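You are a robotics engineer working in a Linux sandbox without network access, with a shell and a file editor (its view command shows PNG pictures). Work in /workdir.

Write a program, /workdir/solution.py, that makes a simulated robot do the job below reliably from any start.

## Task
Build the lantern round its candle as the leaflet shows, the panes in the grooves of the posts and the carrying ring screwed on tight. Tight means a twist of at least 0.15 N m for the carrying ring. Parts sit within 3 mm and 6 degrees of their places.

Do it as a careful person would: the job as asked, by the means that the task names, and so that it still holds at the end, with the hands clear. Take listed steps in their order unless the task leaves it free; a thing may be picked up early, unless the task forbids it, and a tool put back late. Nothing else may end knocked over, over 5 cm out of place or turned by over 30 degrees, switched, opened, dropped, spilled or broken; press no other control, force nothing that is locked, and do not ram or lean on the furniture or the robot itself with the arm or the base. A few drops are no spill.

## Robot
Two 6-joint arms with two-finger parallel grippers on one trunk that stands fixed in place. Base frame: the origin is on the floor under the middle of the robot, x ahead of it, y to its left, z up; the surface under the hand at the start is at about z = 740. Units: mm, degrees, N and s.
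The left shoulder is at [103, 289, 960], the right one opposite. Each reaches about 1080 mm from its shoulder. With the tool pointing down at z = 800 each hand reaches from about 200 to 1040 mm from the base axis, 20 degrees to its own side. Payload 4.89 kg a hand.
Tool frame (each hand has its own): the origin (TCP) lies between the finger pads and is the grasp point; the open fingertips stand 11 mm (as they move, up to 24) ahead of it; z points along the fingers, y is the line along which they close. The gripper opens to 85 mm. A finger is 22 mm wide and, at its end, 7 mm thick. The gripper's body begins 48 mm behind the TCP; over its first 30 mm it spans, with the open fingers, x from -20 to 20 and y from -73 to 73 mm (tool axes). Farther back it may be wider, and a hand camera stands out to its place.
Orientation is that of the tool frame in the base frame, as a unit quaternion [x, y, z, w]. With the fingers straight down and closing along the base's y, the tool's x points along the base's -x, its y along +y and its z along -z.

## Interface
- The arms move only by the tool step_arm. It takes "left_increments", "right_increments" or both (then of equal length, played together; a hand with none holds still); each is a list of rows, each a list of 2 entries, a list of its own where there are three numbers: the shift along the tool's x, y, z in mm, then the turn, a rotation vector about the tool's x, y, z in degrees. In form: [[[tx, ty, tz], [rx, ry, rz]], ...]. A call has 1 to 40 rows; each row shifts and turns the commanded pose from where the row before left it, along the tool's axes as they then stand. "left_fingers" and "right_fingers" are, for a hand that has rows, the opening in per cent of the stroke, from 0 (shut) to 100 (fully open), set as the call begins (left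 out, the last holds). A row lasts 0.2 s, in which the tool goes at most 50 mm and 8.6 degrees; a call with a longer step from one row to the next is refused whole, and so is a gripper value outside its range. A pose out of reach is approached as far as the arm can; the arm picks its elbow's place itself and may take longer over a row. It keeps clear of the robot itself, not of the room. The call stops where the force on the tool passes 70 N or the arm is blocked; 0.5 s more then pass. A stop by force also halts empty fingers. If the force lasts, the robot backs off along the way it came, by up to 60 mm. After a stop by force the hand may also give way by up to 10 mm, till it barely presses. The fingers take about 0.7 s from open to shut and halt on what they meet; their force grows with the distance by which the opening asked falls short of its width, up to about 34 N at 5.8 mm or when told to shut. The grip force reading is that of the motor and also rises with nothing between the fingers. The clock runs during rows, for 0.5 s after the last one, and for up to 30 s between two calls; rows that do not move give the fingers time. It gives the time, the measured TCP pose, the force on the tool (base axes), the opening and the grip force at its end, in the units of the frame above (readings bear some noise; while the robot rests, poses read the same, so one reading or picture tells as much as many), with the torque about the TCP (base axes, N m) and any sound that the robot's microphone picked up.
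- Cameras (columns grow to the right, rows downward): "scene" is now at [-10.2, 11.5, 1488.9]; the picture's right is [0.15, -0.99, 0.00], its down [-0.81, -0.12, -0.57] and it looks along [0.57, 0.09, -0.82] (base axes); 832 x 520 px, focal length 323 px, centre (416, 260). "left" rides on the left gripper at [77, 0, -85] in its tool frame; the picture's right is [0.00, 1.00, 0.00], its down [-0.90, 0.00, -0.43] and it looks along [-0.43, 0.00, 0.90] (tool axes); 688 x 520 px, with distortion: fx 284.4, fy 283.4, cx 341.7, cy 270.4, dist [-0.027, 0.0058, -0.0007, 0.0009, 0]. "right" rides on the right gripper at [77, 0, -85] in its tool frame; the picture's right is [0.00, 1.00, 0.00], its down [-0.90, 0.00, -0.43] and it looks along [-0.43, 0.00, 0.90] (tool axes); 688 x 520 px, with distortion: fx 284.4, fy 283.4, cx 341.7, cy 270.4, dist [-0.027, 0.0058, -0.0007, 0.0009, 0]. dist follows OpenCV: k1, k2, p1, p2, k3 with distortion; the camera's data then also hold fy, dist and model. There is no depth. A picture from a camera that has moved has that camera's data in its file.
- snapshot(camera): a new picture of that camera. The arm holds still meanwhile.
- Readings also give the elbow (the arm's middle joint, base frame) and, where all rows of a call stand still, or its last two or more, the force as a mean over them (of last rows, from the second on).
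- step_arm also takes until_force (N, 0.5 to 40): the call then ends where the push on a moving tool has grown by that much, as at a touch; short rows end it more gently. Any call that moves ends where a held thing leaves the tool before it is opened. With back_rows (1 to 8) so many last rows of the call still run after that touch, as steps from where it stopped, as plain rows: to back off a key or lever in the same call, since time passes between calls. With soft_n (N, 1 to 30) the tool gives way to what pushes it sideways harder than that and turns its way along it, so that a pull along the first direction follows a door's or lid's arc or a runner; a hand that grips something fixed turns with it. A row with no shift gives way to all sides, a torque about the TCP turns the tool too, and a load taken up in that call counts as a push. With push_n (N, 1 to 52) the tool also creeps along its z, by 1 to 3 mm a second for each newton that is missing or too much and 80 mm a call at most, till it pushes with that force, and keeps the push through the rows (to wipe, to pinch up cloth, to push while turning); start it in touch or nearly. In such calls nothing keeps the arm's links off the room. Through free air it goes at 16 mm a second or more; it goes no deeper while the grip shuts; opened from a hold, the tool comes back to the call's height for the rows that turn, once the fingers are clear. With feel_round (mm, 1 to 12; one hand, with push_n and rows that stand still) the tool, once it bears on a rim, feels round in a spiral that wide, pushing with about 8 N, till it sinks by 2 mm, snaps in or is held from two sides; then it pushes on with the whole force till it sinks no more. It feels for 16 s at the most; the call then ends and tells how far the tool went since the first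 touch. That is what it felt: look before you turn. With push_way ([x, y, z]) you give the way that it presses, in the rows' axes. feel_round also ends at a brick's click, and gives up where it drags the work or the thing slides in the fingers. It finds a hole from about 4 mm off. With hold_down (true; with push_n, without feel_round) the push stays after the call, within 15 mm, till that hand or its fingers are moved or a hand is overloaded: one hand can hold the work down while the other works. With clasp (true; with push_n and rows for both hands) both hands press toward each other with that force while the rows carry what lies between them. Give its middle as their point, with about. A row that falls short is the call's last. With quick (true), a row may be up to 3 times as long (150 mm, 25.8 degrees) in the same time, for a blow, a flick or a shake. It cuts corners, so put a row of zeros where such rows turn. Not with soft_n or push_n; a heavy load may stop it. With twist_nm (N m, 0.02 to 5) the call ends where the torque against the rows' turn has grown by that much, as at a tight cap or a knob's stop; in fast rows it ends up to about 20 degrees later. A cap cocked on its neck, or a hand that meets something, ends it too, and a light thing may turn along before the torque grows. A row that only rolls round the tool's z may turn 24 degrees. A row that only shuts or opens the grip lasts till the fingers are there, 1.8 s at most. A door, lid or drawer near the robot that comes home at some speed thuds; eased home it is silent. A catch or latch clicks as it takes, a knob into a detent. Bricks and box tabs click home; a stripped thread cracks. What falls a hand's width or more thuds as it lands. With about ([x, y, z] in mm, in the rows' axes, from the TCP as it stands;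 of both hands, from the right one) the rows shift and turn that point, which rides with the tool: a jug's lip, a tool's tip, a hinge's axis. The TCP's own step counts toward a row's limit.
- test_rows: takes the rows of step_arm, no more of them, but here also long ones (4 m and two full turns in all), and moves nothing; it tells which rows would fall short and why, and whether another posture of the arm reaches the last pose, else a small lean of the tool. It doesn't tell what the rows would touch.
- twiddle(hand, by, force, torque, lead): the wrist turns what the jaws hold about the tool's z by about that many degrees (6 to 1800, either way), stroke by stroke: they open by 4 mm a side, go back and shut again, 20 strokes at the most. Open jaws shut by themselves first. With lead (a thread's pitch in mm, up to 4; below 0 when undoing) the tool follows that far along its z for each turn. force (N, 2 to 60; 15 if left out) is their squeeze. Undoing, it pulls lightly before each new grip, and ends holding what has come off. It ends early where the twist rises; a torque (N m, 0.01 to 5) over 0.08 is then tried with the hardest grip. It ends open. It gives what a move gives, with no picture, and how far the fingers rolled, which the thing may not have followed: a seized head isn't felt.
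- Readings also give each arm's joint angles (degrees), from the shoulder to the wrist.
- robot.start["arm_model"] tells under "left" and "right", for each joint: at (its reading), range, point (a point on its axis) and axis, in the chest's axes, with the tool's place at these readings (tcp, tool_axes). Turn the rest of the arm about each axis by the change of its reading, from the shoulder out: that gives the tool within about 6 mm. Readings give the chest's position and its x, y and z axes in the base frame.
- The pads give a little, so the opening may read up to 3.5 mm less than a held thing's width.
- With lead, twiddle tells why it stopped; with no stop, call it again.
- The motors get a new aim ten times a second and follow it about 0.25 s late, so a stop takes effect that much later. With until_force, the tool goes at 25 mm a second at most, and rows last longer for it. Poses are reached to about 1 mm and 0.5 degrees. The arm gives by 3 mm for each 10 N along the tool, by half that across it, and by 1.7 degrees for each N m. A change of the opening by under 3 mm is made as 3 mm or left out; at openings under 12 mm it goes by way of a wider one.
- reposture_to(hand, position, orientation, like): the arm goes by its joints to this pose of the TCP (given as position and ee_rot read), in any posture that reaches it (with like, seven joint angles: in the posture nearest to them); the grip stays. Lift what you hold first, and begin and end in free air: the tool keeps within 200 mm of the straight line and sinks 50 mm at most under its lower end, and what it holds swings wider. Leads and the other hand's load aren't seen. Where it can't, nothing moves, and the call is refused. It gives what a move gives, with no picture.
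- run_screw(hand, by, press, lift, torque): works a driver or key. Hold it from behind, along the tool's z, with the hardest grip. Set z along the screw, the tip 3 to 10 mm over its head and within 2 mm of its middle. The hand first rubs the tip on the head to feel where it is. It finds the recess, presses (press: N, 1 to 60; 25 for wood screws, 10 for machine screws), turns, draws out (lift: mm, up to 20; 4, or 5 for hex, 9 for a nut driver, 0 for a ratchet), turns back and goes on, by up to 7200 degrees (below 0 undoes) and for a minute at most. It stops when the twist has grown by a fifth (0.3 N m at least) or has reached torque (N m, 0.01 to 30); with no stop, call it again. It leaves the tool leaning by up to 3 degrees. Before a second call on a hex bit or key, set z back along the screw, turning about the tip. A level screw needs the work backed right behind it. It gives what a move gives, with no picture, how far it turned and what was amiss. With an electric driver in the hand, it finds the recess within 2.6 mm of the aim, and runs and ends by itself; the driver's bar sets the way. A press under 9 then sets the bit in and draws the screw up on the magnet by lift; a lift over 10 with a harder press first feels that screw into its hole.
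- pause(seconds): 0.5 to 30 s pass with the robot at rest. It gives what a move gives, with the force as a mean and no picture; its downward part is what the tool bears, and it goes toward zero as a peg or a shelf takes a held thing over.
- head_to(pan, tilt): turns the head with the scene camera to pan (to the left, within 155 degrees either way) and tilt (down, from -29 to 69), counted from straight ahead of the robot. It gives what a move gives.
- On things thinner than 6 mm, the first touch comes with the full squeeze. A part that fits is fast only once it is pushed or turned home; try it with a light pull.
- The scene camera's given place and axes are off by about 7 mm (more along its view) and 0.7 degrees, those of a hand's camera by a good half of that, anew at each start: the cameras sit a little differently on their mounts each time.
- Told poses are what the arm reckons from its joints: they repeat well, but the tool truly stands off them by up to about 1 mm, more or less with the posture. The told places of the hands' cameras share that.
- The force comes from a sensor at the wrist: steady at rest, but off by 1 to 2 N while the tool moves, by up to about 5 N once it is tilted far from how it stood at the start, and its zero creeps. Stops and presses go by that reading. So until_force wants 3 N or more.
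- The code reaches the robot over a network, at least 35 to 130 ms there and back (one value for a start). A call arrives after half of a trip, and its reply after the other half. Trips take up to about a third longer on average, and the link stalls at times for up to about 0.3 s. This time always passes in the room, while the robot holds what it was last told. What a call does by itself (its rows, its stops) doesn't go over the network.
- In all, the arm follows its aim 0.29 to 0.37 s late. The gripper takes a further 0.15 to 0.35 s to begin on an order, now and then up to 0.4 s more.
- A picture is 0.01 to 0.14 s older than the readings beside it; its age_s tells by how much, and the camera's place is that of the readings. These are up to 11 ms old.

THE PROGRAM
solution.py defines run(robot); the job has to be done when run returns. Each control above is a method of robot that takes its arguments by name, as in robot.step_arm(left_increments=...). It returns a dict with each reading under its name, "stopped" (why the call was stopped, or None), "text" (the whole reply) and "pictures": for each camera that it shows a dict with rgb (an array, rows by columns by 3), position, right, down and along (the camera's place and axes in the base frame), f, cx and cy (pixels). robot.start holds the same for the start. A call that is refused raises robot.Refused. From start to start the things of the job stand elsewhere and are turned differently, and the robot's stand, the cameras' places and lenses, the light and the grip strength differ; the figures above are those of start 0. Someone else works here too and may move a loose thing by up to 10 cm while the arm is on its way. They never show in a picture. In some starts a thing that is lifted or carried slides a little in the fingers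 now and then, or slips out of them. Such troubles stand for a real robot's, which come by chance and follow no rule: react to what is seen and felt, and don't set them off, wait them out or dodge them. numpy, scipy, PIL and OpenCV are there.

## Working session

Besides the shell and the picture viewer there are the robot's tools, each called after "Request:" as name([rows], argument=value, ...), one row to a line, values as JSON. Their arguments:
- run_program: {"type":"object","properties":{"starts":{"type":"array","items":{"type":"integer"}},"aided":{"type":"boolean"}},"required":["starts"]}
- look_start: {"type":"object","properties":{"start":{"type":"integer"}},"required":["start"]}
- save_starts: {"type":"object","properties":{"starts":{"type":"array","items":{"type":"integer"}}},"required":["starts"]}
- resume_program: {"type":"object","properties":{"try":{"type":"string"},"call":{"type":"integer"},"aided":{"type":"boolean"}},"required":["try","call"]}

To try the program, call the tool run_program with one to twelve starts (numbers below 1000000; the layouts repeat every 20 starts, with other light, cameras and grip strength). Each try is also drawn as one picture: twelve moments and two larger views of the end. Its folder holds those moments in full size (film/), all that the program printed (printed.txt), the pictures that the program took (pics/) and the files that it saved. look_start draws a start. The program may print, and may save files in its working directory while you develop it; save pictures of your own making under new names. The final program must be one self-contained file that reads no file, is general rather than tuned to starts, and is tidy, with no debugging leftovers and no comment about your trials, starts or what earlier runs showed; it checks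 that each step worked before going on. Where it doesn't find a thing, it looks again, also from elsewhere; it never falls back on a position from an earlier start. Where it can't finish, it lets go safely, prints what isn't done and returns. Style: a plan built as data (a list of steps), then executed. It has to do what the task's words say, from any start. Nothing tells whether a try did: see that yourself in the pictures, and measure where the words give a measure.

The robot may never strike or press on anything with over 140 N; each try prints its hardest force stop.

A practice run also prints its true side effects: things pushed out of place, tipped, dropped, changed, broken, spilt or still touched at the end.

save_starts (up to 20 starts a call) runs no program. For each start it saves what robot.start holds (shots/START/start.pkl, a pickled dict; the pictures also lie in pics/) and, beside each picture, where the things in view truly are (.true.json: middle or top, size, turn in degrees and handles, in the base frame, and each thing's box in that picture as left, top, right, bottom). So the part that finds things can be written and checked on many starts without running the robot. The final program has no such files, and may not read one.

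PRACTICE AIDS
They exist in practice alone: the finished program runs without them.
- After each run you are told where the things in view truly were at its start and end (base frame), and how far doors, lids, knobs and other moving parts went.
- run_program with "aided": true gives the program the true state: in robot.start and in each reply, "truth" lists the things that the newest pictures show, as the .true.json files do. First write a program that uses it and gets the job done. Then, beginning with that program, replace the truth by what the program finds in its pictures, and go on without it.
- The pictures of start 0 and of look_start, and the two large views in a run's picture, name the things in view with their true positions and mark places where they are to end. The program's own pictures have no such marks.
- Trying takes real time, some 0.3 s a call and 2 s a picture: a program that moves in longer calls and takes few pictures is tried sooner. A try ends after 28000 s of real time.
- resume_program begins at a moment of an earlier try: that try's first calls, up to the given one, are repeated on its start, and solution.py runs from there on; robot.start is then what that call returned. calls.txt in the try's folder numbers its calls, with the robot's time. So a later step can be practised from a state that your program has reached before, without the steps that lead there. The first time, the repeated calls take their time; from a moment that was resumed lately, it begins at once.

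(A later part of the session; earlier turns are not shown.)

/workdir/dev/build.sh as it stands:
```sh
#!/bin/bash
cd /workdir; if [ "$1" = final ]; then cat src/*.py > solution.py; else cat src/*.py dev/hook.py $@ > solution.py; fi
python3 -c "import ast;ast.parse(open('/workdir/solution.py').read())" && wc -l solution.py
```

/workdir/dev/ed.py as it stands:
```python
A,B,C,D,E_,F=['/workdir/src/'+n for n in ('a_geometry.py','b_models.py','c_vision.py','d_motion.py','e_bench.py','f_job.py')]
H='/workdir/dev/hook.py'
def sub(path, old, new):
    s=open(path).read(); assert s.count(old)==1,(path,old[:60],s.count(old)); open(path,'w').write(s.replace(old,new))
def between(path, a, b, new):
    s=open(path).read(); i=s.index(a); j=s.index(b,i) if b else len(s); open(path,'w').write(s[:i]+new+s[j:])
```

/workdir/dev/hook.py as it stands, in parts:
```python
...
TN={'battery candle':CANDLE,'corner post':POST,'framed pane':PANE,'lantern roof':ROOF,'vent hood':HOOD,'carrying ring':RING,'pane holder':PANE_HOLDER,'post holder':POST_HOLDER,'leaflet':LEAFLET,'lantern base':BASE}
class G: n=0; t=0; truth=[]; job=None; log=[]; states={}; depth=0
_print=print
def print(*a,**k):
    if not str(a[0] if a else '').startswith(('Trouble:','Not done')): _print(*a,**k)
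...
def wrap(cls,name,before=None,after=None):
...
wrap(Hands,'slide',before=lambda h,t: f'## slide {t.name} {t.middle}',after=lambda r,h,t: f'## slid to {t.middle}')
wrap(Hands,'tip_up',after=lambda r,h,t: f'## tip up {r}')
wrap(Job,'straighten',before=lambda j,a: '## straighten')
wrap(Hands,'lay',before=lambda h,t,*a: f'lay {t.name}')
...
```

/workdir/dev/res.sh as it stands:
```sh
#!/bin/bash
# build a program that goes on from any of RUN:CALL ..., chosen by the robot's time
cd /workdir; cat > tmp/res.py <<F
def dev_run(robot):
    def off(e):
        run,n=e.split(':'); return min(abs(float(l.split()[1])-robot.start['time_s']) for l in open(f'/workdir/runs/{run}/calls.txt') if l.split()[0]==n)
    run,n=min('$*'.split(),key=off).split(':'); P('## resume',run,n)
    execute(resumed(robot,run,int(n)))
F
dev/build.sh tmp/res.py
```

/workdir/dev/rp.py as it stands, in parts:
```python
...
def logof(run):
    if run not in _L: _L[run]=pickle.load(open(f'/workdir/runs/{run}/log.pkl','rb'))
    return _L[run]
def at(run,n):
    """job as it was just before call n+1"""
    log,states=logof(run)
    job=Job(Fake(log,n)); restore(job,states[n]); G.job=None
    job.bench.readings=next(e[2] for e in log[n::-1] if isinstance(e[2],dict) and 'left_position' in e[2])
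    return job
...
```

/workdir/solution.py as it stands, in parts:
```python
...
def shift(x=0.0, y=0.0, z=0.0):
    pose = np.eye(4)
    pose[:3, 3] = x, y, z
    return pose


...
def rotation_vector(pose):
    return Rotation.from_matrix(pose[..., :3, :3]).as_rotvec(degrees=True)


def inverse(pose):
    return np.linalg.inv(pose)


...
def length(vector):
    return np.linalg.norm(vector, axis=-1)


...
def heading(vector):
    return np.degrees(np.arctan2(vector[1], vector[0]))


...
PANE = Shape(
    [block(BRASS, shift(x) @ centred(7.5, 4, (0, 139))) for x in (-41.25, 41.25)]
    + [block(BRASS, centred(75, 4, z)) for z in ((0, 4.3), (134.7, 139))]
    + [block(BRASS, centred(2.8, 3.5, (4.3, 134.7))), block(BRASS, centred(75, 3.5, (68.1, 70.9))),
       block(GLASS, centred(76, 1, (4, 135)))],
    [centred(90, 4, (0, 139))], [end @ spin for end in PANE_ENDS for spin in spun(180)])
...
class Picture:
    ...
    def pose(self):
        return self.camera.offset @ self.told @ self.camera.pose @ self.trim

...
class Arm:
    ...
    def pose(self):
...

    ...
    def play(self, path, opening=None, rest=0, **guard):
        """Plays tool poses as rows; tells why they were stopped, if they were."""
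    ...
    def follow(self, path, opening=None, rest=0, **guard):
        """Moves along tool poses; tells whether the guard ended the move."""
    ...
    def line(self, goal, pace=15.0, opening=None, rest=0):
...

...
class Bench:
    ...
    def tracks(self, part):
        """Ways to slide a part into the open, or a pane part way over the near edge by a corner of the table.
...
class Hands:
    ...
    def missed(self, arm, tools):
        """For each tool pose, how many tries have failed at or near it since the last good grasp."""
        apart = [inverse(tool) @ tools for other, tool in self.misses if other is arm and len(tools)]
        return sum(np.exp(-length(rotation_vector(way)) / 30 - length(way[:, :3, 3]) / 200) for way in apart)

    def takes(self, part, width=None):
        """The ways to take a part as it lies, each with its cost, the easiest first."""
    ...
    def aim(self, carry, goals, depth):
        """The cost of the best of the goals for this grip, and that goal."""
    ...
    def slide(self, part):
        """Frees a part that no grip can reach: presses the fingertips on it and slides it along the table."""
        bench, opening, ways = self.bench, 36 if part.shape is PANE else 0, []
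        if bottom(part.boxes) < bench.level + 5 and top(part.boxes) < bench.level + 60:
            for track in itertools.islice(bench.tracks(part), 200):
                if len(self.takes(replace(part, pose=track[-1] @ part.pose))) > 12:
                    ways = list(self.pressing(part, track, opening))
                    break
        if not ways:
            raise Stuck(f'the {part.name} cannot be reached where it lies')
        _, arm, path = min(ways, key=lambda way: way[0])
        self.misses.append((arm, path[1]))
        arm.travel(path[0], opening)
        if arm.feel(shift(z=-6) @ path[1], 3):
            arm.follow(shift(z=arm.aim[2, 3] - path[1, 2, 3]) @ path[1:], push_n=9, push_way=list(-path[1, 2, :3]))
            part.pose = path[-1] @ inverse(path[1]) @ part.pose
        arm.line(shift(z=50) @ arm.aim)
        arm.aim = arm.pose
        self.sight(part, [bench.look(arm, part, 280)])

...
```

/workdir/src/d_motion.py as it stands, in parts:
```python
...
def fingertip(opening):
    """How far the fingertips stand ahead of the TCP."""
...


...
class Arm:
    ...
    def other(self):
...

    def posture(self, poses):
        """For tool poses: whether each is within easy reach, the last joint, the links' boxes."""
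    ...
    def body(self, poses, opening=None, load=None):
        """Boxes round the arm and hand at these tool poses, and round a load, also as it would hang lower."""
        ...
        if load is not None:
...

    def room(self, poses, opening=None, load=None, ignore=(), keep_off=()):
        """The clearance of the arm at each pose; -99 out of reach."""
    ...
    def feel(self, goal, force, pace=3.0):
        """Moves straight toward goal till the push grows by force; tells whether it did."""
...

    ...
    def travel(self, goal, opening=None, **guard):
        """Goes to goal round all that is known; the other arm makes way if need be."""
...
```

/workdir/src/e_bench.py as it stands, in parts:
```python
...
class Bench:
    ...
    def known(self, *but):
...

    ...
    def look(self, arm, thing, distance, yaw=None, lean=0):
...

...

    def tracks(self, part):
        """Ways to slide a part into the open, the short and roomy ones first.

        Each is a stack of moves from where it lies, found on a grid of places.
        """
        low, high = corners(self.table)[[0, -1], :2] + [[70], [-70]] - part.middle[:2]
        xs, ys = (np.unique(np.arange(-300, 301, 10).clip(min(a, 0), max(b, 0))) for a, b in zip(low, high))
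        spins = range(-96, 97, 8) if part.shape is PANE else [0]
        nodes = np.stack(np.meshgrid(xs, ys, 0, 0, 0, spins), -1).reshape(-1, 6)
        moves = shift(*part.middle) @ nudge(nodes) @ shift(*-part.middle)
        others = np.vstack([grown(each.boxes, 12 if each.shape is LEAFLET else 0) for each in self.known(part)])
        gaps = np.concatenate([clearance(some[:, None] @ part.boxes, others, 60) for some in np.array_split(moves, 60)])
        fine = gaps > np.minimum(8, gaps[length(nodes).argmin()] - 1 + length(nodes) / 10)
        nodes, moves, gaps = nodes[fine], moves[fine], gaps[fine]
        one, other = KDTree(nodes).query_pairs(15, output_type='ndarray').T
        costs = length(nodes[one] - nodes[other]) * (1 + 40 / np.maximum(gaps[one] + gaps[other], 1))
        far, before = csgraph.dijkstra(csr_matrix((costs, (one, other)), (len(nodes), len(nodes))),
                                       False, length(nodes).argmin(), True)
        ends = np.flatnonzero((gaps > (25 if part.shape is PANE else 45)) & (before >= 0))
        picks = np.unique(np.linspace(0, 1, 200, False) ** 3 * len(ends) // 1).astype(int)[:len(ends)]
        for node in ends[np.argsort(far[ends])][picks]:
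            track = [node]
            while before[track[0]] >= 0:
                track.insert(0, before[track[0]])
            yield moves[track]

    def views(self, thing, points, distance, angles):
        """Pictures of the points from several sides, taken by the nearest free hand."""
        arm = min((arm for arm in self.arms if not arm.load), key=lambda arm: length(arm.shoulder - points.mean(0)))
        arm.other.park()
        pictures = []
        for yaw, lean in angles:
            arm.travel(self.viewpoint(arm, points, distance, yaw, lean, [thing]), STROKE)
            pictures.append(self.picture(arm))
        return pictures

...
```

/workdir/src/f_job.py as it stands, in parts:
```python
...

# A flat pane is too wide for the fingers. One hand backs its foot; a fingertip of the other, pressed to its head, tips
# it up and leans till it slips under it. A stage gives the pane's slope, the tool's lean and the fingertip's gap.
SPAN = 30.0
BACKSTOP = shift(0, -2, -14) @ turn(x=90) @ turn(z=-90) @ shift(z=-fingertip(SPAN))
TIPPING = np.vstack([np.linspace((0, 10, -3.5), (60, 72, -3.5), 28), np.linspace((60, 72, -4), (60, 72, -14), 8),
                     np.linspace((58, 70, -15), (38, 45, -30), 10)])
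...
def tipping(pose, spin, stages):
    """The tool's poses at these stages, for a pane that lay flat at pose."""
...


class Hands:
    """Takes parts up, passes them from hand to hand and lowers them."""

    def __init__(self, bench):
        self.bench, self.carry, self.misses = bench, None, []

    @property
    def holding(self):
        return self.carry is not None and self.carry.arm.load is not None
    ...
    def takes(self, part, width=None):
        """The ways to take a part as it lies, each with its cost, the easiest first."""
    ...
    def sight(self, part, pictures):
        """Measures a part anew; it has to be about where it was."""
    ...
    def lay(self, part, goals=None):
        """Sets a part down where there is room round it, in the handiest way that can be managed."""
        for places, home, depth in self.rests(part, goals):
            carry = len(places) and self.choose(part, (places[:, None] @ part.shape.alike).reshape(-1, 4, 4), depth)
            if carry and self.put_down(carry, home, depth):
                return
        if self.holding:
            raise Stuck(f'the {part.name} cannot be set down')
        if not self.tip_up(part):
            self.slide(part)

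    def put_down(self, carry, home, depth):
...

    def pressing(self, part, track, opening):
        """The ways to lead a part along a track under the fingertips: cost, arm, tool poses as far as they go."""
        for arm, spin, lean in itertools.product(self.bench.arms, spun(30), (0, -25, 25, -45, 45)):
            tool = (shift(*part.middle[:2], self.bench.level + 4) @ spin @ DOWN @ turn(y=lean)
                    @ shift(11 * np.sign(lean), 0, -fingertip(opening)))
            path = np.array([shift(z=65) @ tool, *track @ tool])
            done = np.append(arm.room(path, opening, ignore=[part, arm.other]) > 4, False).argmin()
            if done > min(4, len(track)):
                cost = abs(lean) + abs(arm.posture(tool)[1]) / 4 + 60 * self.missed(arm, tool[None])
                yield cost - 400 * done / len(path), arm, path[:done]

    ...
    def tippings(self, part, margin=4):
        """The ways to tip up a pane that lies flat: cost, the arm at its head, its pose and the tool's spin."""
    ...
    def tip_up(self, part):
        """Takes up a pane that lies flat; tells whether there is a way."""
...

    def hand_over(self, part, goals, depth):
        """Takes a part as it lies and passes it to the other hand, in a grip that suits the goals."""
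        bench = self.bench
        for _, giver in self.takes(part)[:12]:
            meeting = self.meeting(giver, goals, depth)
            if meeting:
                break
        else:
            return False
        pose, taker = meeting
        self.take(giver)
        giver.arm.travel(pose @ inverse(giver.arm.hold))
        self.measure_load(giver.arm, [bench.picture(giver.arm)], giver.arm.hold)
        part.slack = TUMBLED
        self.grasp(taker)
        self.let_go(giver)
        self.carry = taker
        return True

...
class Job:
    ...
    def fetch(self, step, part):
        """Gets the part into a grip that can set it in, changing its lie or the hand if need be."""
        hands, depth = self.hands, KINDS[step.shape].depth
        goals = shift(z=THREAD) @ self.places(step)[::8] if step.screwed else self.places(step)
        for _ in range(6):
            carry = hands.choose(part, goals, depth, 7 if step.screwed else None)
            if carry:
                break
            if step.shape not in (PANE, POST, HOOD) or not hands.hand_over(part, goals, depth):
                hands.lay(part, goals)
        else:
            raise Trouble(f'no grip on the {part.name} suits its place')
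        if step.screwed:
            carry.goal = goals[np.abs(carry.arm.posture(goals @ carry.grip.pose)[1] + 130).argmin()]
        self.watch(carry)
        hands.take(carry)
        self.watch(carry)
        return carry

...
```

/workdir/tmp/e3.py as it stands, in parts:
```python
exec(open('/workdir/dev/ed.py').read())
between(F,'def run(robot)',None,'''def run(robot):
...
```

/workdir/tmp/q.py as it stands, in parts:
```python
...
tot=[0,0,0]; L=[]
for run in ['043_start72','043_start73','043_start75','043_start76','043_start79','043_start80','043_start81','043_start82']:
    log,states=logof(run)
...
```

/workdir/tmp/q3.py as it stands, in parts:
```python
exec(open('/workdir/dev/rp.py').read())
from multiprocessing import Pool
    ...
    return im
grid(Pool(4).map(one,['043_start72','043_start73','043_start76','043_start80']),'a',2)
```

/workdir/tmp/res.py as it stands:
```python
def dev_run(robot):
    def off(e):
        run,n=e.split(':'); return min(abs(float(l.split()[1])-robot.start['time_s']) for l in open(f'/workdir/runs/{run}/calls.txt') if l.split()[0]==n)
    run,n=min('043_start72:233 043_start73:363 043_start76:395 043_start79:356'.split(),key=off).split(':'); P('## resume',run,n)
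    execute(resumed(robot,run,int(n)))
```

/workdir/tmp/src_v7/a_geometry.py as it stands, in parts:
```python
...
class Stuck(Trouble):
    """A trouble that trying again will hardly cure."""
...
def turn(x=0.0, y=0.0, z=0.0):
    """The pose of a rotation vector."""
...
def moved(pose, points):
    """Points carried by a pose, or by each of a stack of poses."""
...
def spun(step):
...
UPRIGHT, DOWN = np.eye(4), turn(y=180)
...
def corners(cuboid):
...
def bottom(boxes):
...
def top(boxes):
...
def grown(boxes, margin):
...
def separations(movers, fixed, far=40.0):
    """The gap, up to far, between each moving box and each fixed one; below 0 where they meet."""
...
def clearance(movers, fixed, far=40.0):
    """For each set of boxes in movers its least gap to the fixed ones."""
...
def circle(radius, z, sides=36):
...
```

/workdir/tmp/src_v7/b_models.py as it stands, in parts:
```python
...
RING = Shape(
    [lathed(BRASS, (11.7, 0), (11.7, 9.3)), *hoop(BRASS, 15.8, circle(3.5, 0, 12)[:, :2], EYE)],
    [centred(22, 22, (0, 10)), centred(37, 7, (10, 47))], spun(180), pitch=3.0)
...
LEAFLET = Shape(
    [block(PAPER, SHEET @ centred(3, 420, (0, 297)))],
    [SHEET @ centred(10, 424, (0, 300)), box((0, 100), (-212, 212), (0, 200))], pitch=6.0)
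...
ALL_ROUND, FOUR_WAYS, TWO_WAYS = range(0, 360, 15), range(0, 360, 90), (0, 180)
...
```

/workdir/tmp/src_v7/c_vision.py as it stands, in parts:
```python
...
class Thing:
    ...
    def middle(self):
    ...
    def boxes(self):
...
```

View /workdir/tmp/a.png

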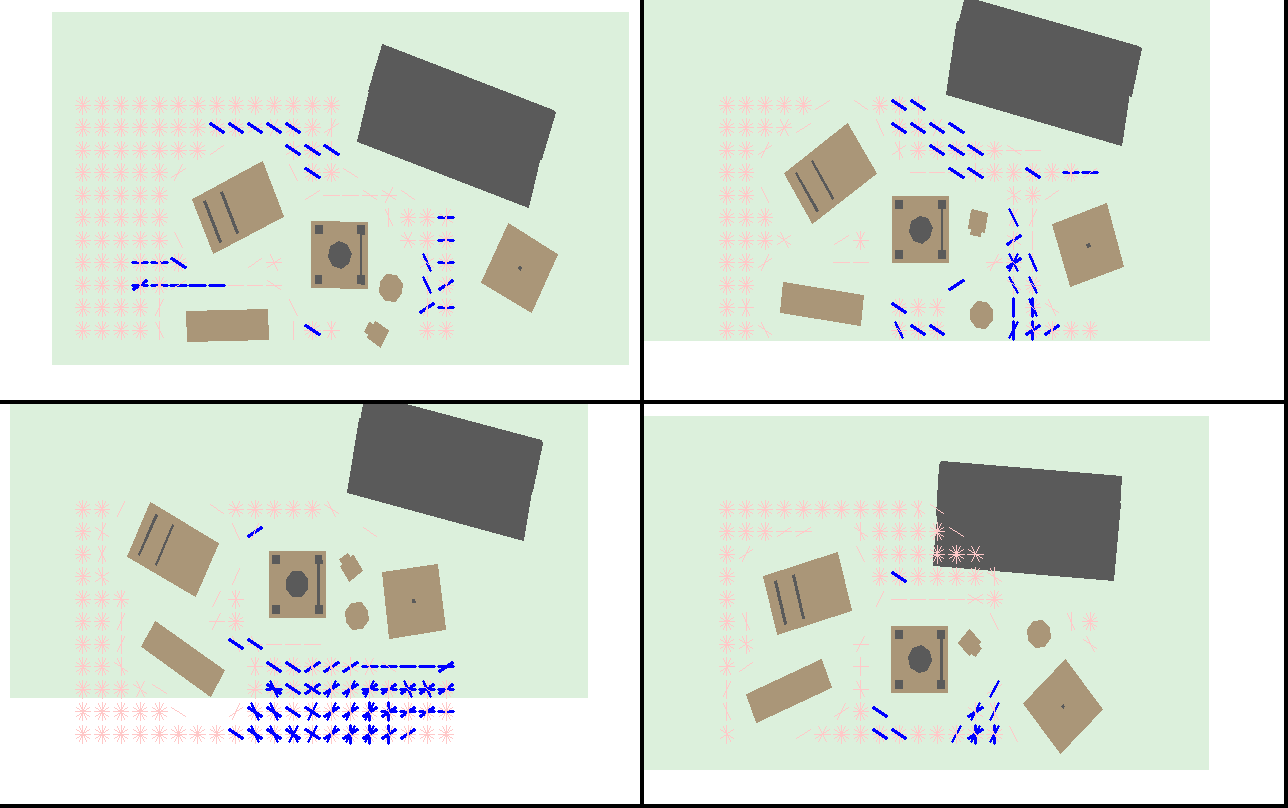

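```bash
cd /workdir; grep -l "pane slipped" runs/*/printed.txt runs/*/dev.txt 2>/dev/null; for f in $(grep -l "pane slipped" runs/*/dev.txt runs/*/printed.txt 2>/dev/null); do echo == $f; grep -B4 -A8 "pane slipped" $f | cut -c1-190 | grep -v "cand\|feel" | head -12; done | head -90
```

```text
runs/037_start109/printed.txt
runs/038_start109/printed.txt
runs/043_start72/printed.txt
runs/043_start77/printed.txt
runs/038_start109/dev.txt
runs/043_start72/dev.txt
runs/043_start77/dev.txt
== runs/038_start109/dev.txt
[170   391] sight 0.82/0.95/0.77 [501.6 255.6 818.6] tilt 2.2 true [501.0, 256.0, 818.0] tilt 3 d=[ 0.6 -0.4  0.6]
[173   401] held 4.1 F 19.4 [-0.   0.   1.1  0.   0.2  0. ]
[175   406] STOP stopped in row 5 (left hand): the held thing left the tool; the commanded pose is now the measured one
[175   406] !! follow: Trouble the pane slipped out of the fingers
[175   406] == slide the far pane down its grooves
[175   406] hunt pane from [519.9 197.3 931.2]
[186   438] ## hunted pane 0.80/0.93/0.75 [505.5 262.5 815.8] z.z=0.72 in None true [507.0, 262.0, 815.0] tilt 44 d=[-1.5  0.5  0.8]
[186   438] ## hand over pane
[186   438] take left pane cost 130 tool tilt 71
[188   443] sight 0.83/0.81/0.66 [508.4 261.3 813.1] tilt 43.8 true [507.0, 262.0, 815.0] tilt 44 d=[ 1.4 -0.7 -1.9]
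== runs/043_start72/dev.txt
[215   548] sight 0.63/0.68/0.38 [574.2 213.  818.3] tilt 2.2 true [574.0, 212.0, 818.0] tilt 3 d=[0.2 1.  0.3]
[217   552] sight 0.76/0.68/0.49 [575.2 212.7 818.3] tilt 2.7 true [574.0, 212.0, 818.0] tilt 3 d=[1.2 0.7 0.3]
[220   561] held 4.1 F 17.8 [0.1 0.  0.8 0.  0.  0. ]
[222   568] STOP stopped in row 18 (left hand): the held thing left the tool; the commanded pose is now the measured one
[222   568] !! follow: Trouble the pane slipped out of the fingers
[222   568] == slide the near pane down its grooves
[222   568] hunt pane from [361.    9.6 932.8]
[233   602] ## hunted pane 0.79/0.98/0.80 [331.6  21.7 742.8] z.z=-0.00 in None true [332.0, 21.0, 742.0] tilt 90 d=[-0.4  0.7  0.8]
[233   602] ## hand over pane
[233   602] lay pane
[233   602] ## shove pane [331.6  21.7 742.8]
[233   602] !! shove: Stuck the pane cannot be reached where it lies
== runs/043_start77/dev.txt
[176   405] sight 0.93/0.90/0.74 [734.2  71.5 819. ] tilt 2.4 true [734.0, 71.0, 818.0] tilt 3 d=[0.2 0.5 1. ]
[179   417] held 4.0 F 27.6 [ 1.2  0.   0.9  0.  -0.   0. ]
[180   420] STOP stopped in row 9 (left hand): the held thing left the tool; the commanded pose is now the measured one
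[180   420] !! follow: Trouble the pane slipped out of the fingers
[181   422] == slide the far pane down its grooves
[181   422] hunt pane from [732.7  70.  875.2]
[192   442] ## hunted pane 0.92/0.92/0.78 [733.3  70.1 818.9] z.z=1.00 in pane holder true [733.0, 69.0, 818.0] tilt 4 d=[0.3 1.1 0.9]
[194   451] take left pane cost 0 tool tilt 4
[196   455] sight 0.94/0.91/0.67 [732.8  70.2 818.9] tilt 4.3 true [733.0, 69.0, 818.0] tilt 4 d=[-0.2  1.2  0.9]
[198   460] sight 0.95/0.93/0.70 [733.   69.9 818.9] tilt 4.2 true [733.0, 69.0, 818.0] tilt 4 d=[0.  0.9 0.9]
[201   467] held 4.0 F 27.2 [-0.3  0.   0.5  0.  -0.   0. ]
== runs/037_start109/printed.txt
Trouble: the pane slipped out of the fingers
Trouble: the pane has moved
Trouble: the pane has moved
The lantern is built.
== runs/038_start109/printed.txt
[175   406] !! follow: Trouble the pane slipped out of the fingers
[186   438] ## hunted pane 0.80/0.93/0.75 [505.5 262.5 815.8] z.z=0.72 in None true [507.0, 262.0, 815.0] tilt 44 d=[-1.5  0.5  0.8]
[186   438] ## hand over pane
[324   808] !! follow: Trouble the carrying ring slipped out of the fingers
[335   836] ## hunted carrying ring 0.96/0.75/0.59 [ 424.5 -296.6  749.3] z.z=-0.22 in None true [426.0, -298.0, 748.0] tilt 102 d=[-1.5  1.4  1.3]
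The lantern is built.
[419  1049] end; placed 12 real 1653 cpu 174
== runs/043_start72/printed.txt
[134   336] !! follow: Trouble the post slipped out of the fingers
[146   372] ## hunted post 0.84/0.94/0.71 [347.4 287.1 838.8] z.z=1.00 in post holder true [347.0, 287.0, 838.0] tilt 0 d=[0.4 0.1 0.8]
[222   568] !! follow: Trouble the pane slipped out of the fingers
[233   602] ## hunted pane 0.79/0.98/0.80 [331.6  21.7 742.8] z.z=-0.00 in None true [332.0, 21.0, 742.0] tilt 90 d=[-0.4  0.7  0.8]
[233   602] ## hand over pane
[233   602] ## shove pane [331.6  21.7 742.8]
[233   602] !! shove: Stuck the pane cannot be reached where it lies
[234   605] ## hand over pane
[234   605] ## shove pane [331.6  21.7 742.8]
[234   605] !! shove: Stuck the pane cannot be reached where it lies
[234   605] ## hand over pane
== runs/043_start77/printed.txt
[180   420] !! follow: Trouble the pane slipped out of the fingers
[192   442] ## hunted pane 0.92/0.92/0.78 [733.3  70.1 818.9] z.z=1.00 in pane holder true [733.0, 69.0, 818.0] tilt 4 d=[0.3 1.1 0.9]
[269   648] ## DROP roof at 0.79 [ 566.8 -130.8 1022.7]
[270   650] !! do: Trouble dropped
[336  1096] !! hunt: Stuck the roof is not found
[400  1481] !! hunt: Stuck the roof is not found
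[466  1912] !! hunt: Stuck the roof is not found
[467  1925] end; placed 9 real 3611 cpu 949
```

```bash
cd /workdir; cat > tmp/q2.py <<'E'
exec(open('/workdir/dev/rp.py').read())
job=at('043_start72',233); b=job.bench; h=job.hands
part=next(t for t in b.things if t.shape is PANE and abs(t.pose[2,2])<.1)
print(part.middle,heading(part.pose[:3,2]),[(round(c),a.name,s) for c,a,p,s in h.tippings(part)])
for m in (12,8,5):
  for i,tr_ in enumerate(b.tracks(part)):
    t=replace(part,pose=tr_[-1]@part.pose)
    if any(h.tippings(t,m)): print(m,i,len(tr_),t.middle,heading(t.pose[:3,2])); break
E
python3 tmp/q2.py; sed -i 's/^class G: n=0;/class G: n=0;/' dev/hook.py; dev/res.sh 043_start72:233; echo "G.loud=1" >> solution.py
```

```text
[331.6  21.7 742.8] -32.45854886184453 []
12 42 12 [331.6  11.7 742.8] -120.45854886184452
8 42 12 [331.6  11.7 742.8] -120.45854886184452
5 42 12 [331.6  11.7 742.8] -120.45854886184452
2259 solution.py
```

Request:
resume_program(try="043_start72", call=233, aided=true)

```text
start 72: the program ran to its end; ended at 627 s after 5 calls; force stops 0; side effects: none; picture: runs/046_start72/film.png
truly, at the start (base frame, mm): battery candle middle [363.0, 42.0, 784.0], turned 119.0 degrees; corner post middle [347.0, 286.0, 838.0], turned -89.0 degrees; corner post middle [348.0, 238.0, 838.0], turned -89.0 degrees; corner post middle [349.0, 190.0, 838.0], turned -89.0 degrees; corner post middle [349.0, 142.0, 838.0], turned -89.0 degrees; framed pane middle [558.0, 247.0, 818.0], turned 25.0 degrees; framed pane middle [574.0, 212.0, 818.0], turned 25.0 degrees; framed pane middle [595.0, 167.0, 818.0], turned 25.0 degrees; framed pane middle [611.0, 132.0, 818.0], turned 25.0 degrees; lantern roof middle [463.0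, -473.0, 778.0], turned 62.0 degrees; vent hood middle [425.0, -170.0, 745.0], turned -76.0 degrees; carrying ring middle [333.0, -136.0, 748.0], turned -32.0 degrees; pane holder middle [584.0, 189.0, 752.0], turned -65.0 degrees; leaflet middle [742.0, -320.0, 873.0], turned -107.0 degrees; post holder middle [348.0, 214.0, 754.0], turned -89.0 degrees; lantern base middle [490.0, -50.0, 757.0], turned -90.0 degrees
truly, at the end (base frame, mm): battery candle middle [491.0, -50.0, 811.0], turned 139.0 degrees; corner post middle [440.0, 0.0, 836.0], turned -90.0 degrees; corner post middle [540.0, -1.0, 836.0], turned 0.0 degrees; corner post middle [440.0, -100.0, 836.0], turned 0.0 degrees; corner post middle [540.0, -100.0, 836.0], turned 0.0 degrees; framed pane middle [558.0, 247.0, 818.0], turned 25.0 degrees; framed pane middle [332.0, 15.0, 742.0], turned 39.0 degrees; framed pane middle [540.0, -50.0, 836.0], turned 90.0 degrees; framed pane middle [490.0, -100.0, 836.0], turned 0.0 degrees; lantern roof middle [463.0, -473.0, 778.0], turned 62.0 degrees; vent hood middle [425.0, -170.0, 745.0], turned -76.0 degrees; carrying ring middle [333.0, -136.0, 748.0], turned -32.0 degrees; lantern base middle [490.0, -50.0, 757.0], turned -90.0 degrees; post holder middle [348.0, 214.0, 754.0], turned -89.0 degrees; pane holder middle [585.0, 190.0, 752.0], turned -65.0 degrees
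[  0     0] ## resume 043_start72 233
[233     0] == slide the near pane down its grooves
[233     0] ## hand over pane
[233     0] lay pane
[233     0] ## tip up False
[233     0] ## slide pane [331.6  21.7 742.8]
[235   615] feel touch z 764.2 left 6.1 F [1.  0.  0.8]
[237   618] STOP stopped in row 3 (left hand): the held thing left the tool; the commanded pose is now the measured one
[237   618] !! follow: Trouble the left arm was stopped: stopped in row 3 (left hand): the held thing left the tool; the commanded pose is now the measured one
[238   627] == slide the near pane down its grooves
[238   627] ## hand over pane
[238   627] lay pane
Traceback (most recent call last):
  File "solution.py", line 2239, in run
    try: (globals().get('dev_run') or _run)(Rec(robot))
         ~~~~~~~~~~~~~~~~~~~~~~~~~~~~~~~~~~^^^^^^^^^^^^
  File "solution.py", line 2259, in dev_run
    execute(resumed(robot,run,int(n)))
    ~~~~~~~^^^^^^^^^^^^^^^^^^^^^^^^^^^
  File "solution.py", line 2253, in execute
    if step not in job.placed and not job.persist(job.do,step): break
                                      ~~~~~~~~~~~^^^^^^^^^^^^^
  File "solution.py", line 2099, in persist
    action(*arguments)
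    ~~~~~~^^^^^^^^^^^^
  File "solution.py", line 2169, in g
    try: r=f(*a,**k)
           ~^^^^^^^^
  File "solution.py", line 2059, in do
    carry = self.fetch(step, part)
  File "solution.py", line 2169, in g
    try: r=f(*a,**k)
           ~^^^^^^^^
  File "solution.py", line 1975, in fetch
    hands.lay(part, goals)
    ~~~~~~~~~^^^^^^^^^^^^^
  File "solution.py", line 2169, in g
    try: r=f(*a,**k)
           ~^^^^^^^^
  File "solution.py", line 1750, in lay
    if not self.tip_up(part):
           ~~~~~~~~~~~^^^^^^
  File "solution.py", line 2169, in g
    try: r=f(*a,**k)
           ~^^^^^^^^
  File "solution.py", line 1831, in tip_up
    ways = list(self.tippings(part))
  File "solution.py", line 1825, in tippings
    missed = self.missed(arm, lifts[:1])[0] if self.misses else 0
             ~~~~~~~~~~~~~~~~~~~~~~~~~~~^^^
TypeError: 'int' object is not subscriptable
[238   627] end; placed 7 real 31 cpu 6
```

```bash
cd /workdir; cat > tmp/e.py <<'E'
exec(open('/workdir/dev/ed.py').read())
sub(F,"""        apart = [inverse(tool) @ tools for other, tool in self.misses if other is arm and len(tools)]
        return sum(np.exp(-length(rotation_vector(way)) / 30 - length(way[:, :3, 3]) / 200) for way in apart)
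""","""        apart = [inverse(tool) @ tools for other, tool in self.misses if other is arm and len(tools)]
        return sum((np.exp(-length(rotation_vector(way)) / 30 - length(way[:, :3, 3]) / 200) for way in apart),
                   np.zeros(len(tools)))
""")
sub(F,"missed = self.missed(arm, lifts[:1])[0] if self.misses else 0","missed = self.missed(arm, lifts[:1])[0]")
sub(F,"""            arm.follow(shift(z=arm.aim[2, 3] - path[1, 2, 3]) @ path[1:], push_n=9, push_way=list(-path[1, 2, :3]))
            part.pose = path[-1] @ inverse(path[1]) @ part.pose
""","""            path = shift(z=arm.aim[2, 3] - path[1, 2, 3]) @ path[1:]
            arm.play(path, push_n=9, push_way=list(-path[0, 2, :3]))
            left = inverse(arm.pose) @ path
            reached = path[(length(left[:, :3, 3]) + length(rotation_vector(left))).argmin()]
            part.pose, arm.aim = reached @ inverse(path[0]) @ part.pose, arm.pose
""")
sub(F,"""        arm.line(shift(z=50) @ arm.aim)
        arm.aim = arm.pose
""","""        arm.line(shift(z=50) @ arm.aim)
""")
E
python3 tmp/e.py; dev/res.sh 043_start72:233; echo "G.loud=1" >> solution.py; python3 - <<'E'
exec(open('/workdir/dev/rp.py').read())
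log,_=logof('046_start72')
for n in (234,235,236,237): 
    o=log[n][2]; print(n,log[n][0],np.round(o['left_position'],1),o['left_opening'],o['left_wrist_force'],o['left_grip_force'],o['stopped'], len(log[n][3].get('left_increments',[])))
E
```

```text
2262 solution.py
234 step_arm [331.5  21.5 828.2] 56.0 [0.6, 0.1, 0.5] 0.0 None 9
235 step_arm [332.   22.4 763.7] 56.0 [1.0, 0.0, 0.8] 0.1 stopped in row 24 (left hand): the force on the tool changed by as much as was asked; the commanded pose now lies on the row's line, as far along as the tool got 24
236 step_arm [331.8  11.  763. ] 58.0 [-0.2, -0.8, 11.3] 2.4 None 10
237 step_arm [332.   12.5 775.4] 56.0 [0.4, 0.1, -0.3] 0.1 stopped in row 3 (left hand): the held thing left the tool; the commanded pose is now the measured one 6
```

Request:
resume_program(try="043_start72", call=233, aided=true)

```text
start 72: the program ran to its end; ended at 645 s after 9 calls; force stops 0; side effects: none; picture: runs/047_start72/film.png
truly, at the start (base frame, mm): battery candle middle [363.0, 42.0, 784.0], turned 119.0 degrees; corner post middle [347.0, 286.0, 838.0], turned -89.0 degrees; corner post middle [348.0, 238.0, 838.0], turned -89.0 degrees; corner post middle [349.0, 190.0, 838.0], turned -89.0 degrees; corner post middle [349.0, 142.0, 838.0], turned -89.0 degrees; framed pane middle [558.0, 247.0, 818.0], turned 25.0 degrees; framed pane middle [574.0, 212.0, 818.0], turned 25.0 degrees; framed pane middle [595.0, 167.0, 818.0], turned 25.0 degrees; framed pane middle [611.0, 132.0, 818.0], turned 25.0 degrees; lantern roof middle [463.0, -473.0, 778.0], turned 62.0 degrees; vent hood middle [425.0, -170.0, 745.0], turned -76.0 degrees; carrying ring middle [333.0, -136.0, 748.0], turned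 -32.0 degrees; pane holder middle [584.0, 189.0, 752.0], turned -65.0 degrees; leaflet middle [742.0, -320.0, 873.0], turned -107.0 degrees; post holder middle [348.0, 214.0, 754.0], turned -89.0 degrees; lantern base middle [490.0, -50.0, 757.0], turned -90.0 degrees
truly, at the end (base frame, mm): battery candle middle [491.0, -50.0, 811.0], turned 139.0 degrees; corner post middle [440.0, 0.0, 836.0], turned -90.0 degrees; corner post middle [540.0, -1.0, 836.0], turned 0.0 degrees; corner post middle [440.0, -100.0, 836.0], turned 0.0 degrees; corner post middle [540.0, -100.0, 836.0], turned 0.0 degrees; framed pane middle [558.0, 247.0, 818.0], turned 25.0 degrees; framed pane middle [332.0, 14.0, 742.0], turned 45.0 degrees; framed pane middle [540.0, -50.0, 836.0], turned 90.0 degrees; framed pane middle [490.0, -100.0, 836.0], turned 0.0 degrees; lantern roof middle [463.0, -473.0, 778.0], turned 62.0 degrees; vent hood middle [425.0, -170.0, 745.0], turned -76.0 degrees; carrying ring middle [333.0, -136.0, 748.0], turned -32.0 degrees
[  0     0] ## resume 043_start72 233
[233     0] == slide the near pane down its grooves
[233     0] ## hand over pane
[233     0] lay pane
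[233     0] ## tip up False
[233     0] ## slide pane [331.6  21.7 742.8]
[235   616] feel touch z 764.3 left 6.2 F [ 1.1 -0.2  0.5]
[240   624]  cand pane 1p tumbled=False 0.90/1.00/0.83 [332.  15. 743.] -0.00
[240   624] sight 0.23/0.14/0.07 [331.6  15.  742.8] tilt 90.0 true [332.0, 14.0, 742.0] tilt 90 d=[-0.4  1.   0.8]
[240   624] ## slid to [331.6  15.  742.8]
[240   624] ## hand over pane
[240   624] lay pane
[240   624] ## tip up False
[240   624] ## slide pane [331.6  15.  742.8]
[240   624] !! slide: Stuck the pane cannot be reached where it lies
[241   633] == slide the near pane down its grooves
[241   633] ## hand over pane
[241   633] lay pane
[241   633] ## tip up False
[241   633] ## slide pane [331.6  15.  742.8]
[241   633] !! slide: Stuck the pane cannot be reached where it lies
[241   633] == slide the near pane down its grooves
[241   633] ## hand over pane
[241   633] lay pane
[241   633] ## tip up False
[241   633] ## slide pane [331.6  15.  742.8]
[241   633] !! slide: Stuck the pane cannot be reached where it lies
[242   645] end; placed 7 real 55 cpu 22
```

```bash
cd /workdir; cat > tmp/q2.py <<'E'
exec(open('/workdir/dev/rp.py').read())
job=at('047_start72',240); b=job.bench; h=job.hands
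part=next(t for t in b.things if t.shape is PANE and abs(t.pose[2,2])<.1)
print(part.middle,heading(part.pose[:3,2]),corners(b.table)[0])
for spin in range(-40,20,4):
    t=replace(part,pose=shift(*part.middle)@turn(z=spin)@shift(*-part.middle)@part.pose)
    print(spin,round(heading(t.pose[:3,2])),clearance(t.boxes[None],np.vstack([x.boxes for x in b.known(part)])),[any(h.tippings(t,m)) for m in (4,8,12)])
for pose, arm, spin in itertools.product(part.pose @ part.shape.alike, b.arms, TWO_WAYS):
    if pose[2,1]<.99: continue
    m=4
    stops = shift(z=m) @ pose @ BACKSTOP @ [UPRIGHT, shift(z=-60)]
    lifts = shift(z=m) @ tipping(pose, spin, [(0, 10, 8), *TIPPING[::5]])
    print(arm.name,spin,pose[:3,2],arm.other.room(stops,SPAN,ignore=[part,arm]),arm.room(lifts,SPAN,ignore=[part,arm.other]))
    g=separations(arm.body(lifts,SPAN),arm.other.body(stops[0],SPAN)); print('   ',g.min((1,2)),np.unravel_index(g.argmin(),g.shape))
E
python3 tmp/q2.py
```

```text
[331.6  15.  742.8] -45.28889111961519 [ 270.4 -729.4  715.8]
-40 -85 [32.3] [False, False, False]
-36 -81 [29.6] [False, False, False]
-32 -77 [27.4] [False, False, False]
-28 -73 [25.5] [False, False, False]
-24 -69 [23.9] [False, False, False]
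-20 -65 [22.5] [False, False, False]
-16 -61 [19.6] [False, False, False]
-12 -57 [17.] [False, False, False]
-8 -53 [14.8] [False, False, False]
-4 -49 [13.] [False, False, False]
0 -45 [11.6] [False, False, False]
4 -41 [10.5] [False, False, False]
8 -37 [9.9] [False, False, False]
12 -33 [9.7] [False, False, False]
16 -29 [10.4] [False, False, False]
left 0 [ 0.7 -0.7  0. ] [ 5.5 40. ] [-36.5 -25.  -36.3 -21.6 -17.4 -20.6 -19.  -25.3 -30.1 -24.5 -35.8]
    [-37.1 -48.5 -32.3 -34.8 -14.8 -11.6  -7.8  -2.5   2.3  -9.4 -33. ] (np.int64(1), np.int64(4), np.int64(4))
left 180 [ 0.7 -0.7  0. ] [ 5.5 40. ] [ -2.4  -2.4  -3.9 -11.4 -17.4 -20.6 -19.  -25.3 -30.1 -21.2 -10.8]
    [-37.1 -48.5 -32.3 -34.8 -14.8 -11.6  -7.8  -2.5   2.3  -9.4 -33. ] (np.int64(1), np.int64(4), np.int64(4))
right 0 [ 0.7 -0.7  0. ] [ 5.5 40. ] [-36.5 -25.  -36.3 -21.6 -17.4 -20.6 -21.2 -28.1 -32.3 -24.5 -35.8]
    [40.  29.5 40.  40.  40.  30.3 16.6  8.8  5.2 11.9 16.4] (np.int64(8), np.int64(9), np.int64(14))
right 180 [ 0.7 -0.7  0. ] [ 5.5 40. ] [ -2.4  -2.4  -5.1 -11.4 -17.4 -20.6 -21.2 -28.1 -32.3 -24.  -14.5]
    [40.  29.5 40.  40.  40.  30.3 16.6  8.8  5.2 11.9 16.4] (np.int64(8), np.int64(6), np.int64(14))
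left 0 [-0.7  0.7 -0. ] [-30.8 -20.9] [  6.2   6.2  30.8  40.  -99.  -99.  -99.  -99.  -99.  -99.  -99. ]
    [40.  29.5 40.  40.  40.  30.3 16.6  8.8  5.2 11.9 16.4] (np.int64(8), np.int64(9), np.int64(14))
left 180 [-0.7  0.7 -0. ] [-30.8 -20.9] [  6.2   6.2  30.8  40.  -99.  -99.  -99.  -99.  -99.  -99.  -99. ]
    [40.  29.5 40.  40.  40.  30.3 16.6  8.8  5.2 11.9 16.4] (np.int64(8), np.int64(6), np.int64(14))
right 0 [-0.7  0.7 -0. ] [-99. -99.] [  6.2   6.2 -99.  -99.  -99.  -99.  -99.  -99.  -99.  -99.  -99. ]
    [-40.6 -48.5 -58.2 -75.1 -74.7 -72.7 -67.2 -68.7 -71.4 -81.6 -83.5] (np.int64(10), np.int64(3), np.int64(4))
right 180 [-0.7  0.7 -0. ] [-99. -99.] [  6.2 -99.  -99.  -99.  -99.  -99.  -99.  -99.  -99.  -99.  -99. ]
    [-40.6 -48.5 -58.2 -75.1 -74.7 -72.7 -67.2 -68.7 -71.4 -81.6 -83.5] (np.int64(10), np.int64(3), np.int64(4))
```

```bash
cd /workdir; cp -r src tmp/src_v8; cat > tmp/e.py <<'E'
exec(open('/workdir/dev/ed.py').read())
between(F,"# A flat pane is too wide","class Hands:","")
between(F,"    def pressing(self","    def hand_over(self",'''    def pressing(self, part, track):
        """The ways to lead a part along a track under the shut fingertips: cost, arm and tool poses."""
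        for arm, spin, lean in itertools.product(self.bench.arms, spun(30), (0, -25, 25, -45, 45)):
            tool = (shift(*part.middle[:2], self.bench.level + 4) @ spin @ DOWN @ turn(y=lean)
                    @ shift(11 * np.sign(lean), 0, -fingertip(0)))
            path = np.array([shift(z=65) @ tool, *track @ tool])
            if arm.room(path, 0, ignore=[part, arm.other]).min() > 4:
                yield abs(lean) + abs(arm.posture(tool)[1]) / 4 + 60 * self.missed(arm, tool[None])[0], arm, path

    def slide(self, part):
        """Frees a low part that no grip can reach: presses the fingertips on it and slides it into the open."""
        bench = self.bench
        low = bottom(part.boxes) < bench.level + 5 and top(part.boxes) < bench.level + 60
        for track in bench.tracks(part) if low and part.shape is not PANE else ():
            if len(self.takes(replace(part, pose=track[-1] @ part.pose))) > 12:
                if ways := list(self.pressing(part, track)):
                    break
        else:
            raise Stuck(f'the {part.name} cannot be taken as it lies')
        _, arm, path = min(ways, key=lambda way: way[0])
        self.misses.append((arm, path[1]))
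        arm.travel(path[0], 0)
        if arm.feel(shift(z=-6) @ path[1], 3):
            arm.play(shift(z=arm.aim[2, 3] - path[1, 2, 3]) @ path[1:], push_n=9, push_way=list(-path[1, 2, :3]))
            part.pose, arm.aim = shift(*(arm.pose - path[1])[:2, 3]) @ part.pose, arm.pose
        arm.line(shift(z=50) @ arm.aim)
        self.sight(part, [bench.look(arm, part, 280)])

''')
sub(F,"""        if not self.tip_up(part):
            self.slide(part)
""","""        self.slide(part)
""")
sub(F,"        for _ in range(6):\n            carry = hands.choose","        for _ in range(5):\n            carry = hands.choose")
between(E_,"    def tracks(self, part):","    def views(self",'''    def tracks(self, part):
        """Straight ways to slide a part into the open, the short ones first. Each is a stack of shifts."""
        others = np.vstack([grown(each.boxes, 12 if each.shape is LEAFLET else 0) for each in self.known(part)])
        for far, way in itertools.product(range(40, 201, 20), circle(1, 0, 24)):
            steps = np.arange(0, far + 1, 10)
            track = np.array([shift(*step * way) for step in steps])
            gaps = clearance(track[:, None] @ part.boxes, others, 60)
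            on_table = np.abs(moved(inverse(self.table), part.middle[None] + far * way)[0, :2]).max() < 0.85
            if on_table and gaps[-1] > 45 and (gaps > np.minimum(3, gaps[0] - 1 + steps / 10)).all():
                yield track

''')
sub(H,"wrap(Hands,'tip_up',after=lambda r,h,t: f'## tip up {r}')\n","")
E
python3 tmp/e.py; head -20 src/a_geometry.py; grep -n "KDTree\|csgraph\|csr_matrix" src/*.py
```

```text
"""Builds the lantern: candle, posts, panes, roof, vent hood and carrying ring.

Every part is a small solid model. It is found by its colour, measured by fitting the
model's edges to the hand cameras' pictures, and set in place by touch.
Units: mm, degrees, N. Poses are 4 x 4 matrices in the robot's base frame.
"""
import itertools
from contextlib import suppress
from dataclasses import dataclass, field, replace
from functools import cached_property

import cv2
import numpy as np
from scipy.sparse import csgraph, csr_matrix
from scipy.spatial import ConvexHull, KDTree
from scipy.spatial.transform import Rotation

RANDOM = np.random.default_rng(0)
UP = np.array([0.0, 0.0, 1.0])

src/a_geometry.py:14:from scipy.sparse import csgraph, csr_matrix
src/a_geometry.py:15:from scipy.spatial import ConvexHull, KDTree
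```

```bash
cd /workdir; sed -i '/^from scipy.sparse/d; s/import ConvexHull, KDTree/import ConvexHull/' src/a_geometry.py; cat > tmp/q2.py <<'E'
exec(open('/workdir/dev/rp.py').read())
import time
for run,n in (('043_start73',363),('043_start76',395),('043_start79',356)):
    job=at(run,n); b=job.bench; h=job.hands; part=next(t for t in b.things if t.shape is RING); t0=time.time()
    for track in b.tracks(part):
        if len(h.takes(replace(part,pose=track[-1]@part.pose)))>12 and (w:=list(h.pressing(part,track))):
            print(run,part.middle,track[-1][:3,3],len(w),round(min(x[0] for x in w)),time.time()-t0); break
    else: print(run,'none',part.found,part.middle,len(h.takes(part)))
E
python3 tmp/q2.py; dev/build.sh
```

```text
043_start73 [524.3 191.9 749.3] [ 0. 60.  0.] 5 48 0.5098261833190918
043_start76 [535.2  40.  748.8] [-30.  52.   0.] 21 26 0.6787912845611572
043_start79 [511.5 -50.4 749.1] [-42.4 -42.4   0. ] 17 35 0.6651089191436768
2169 solution.py
```

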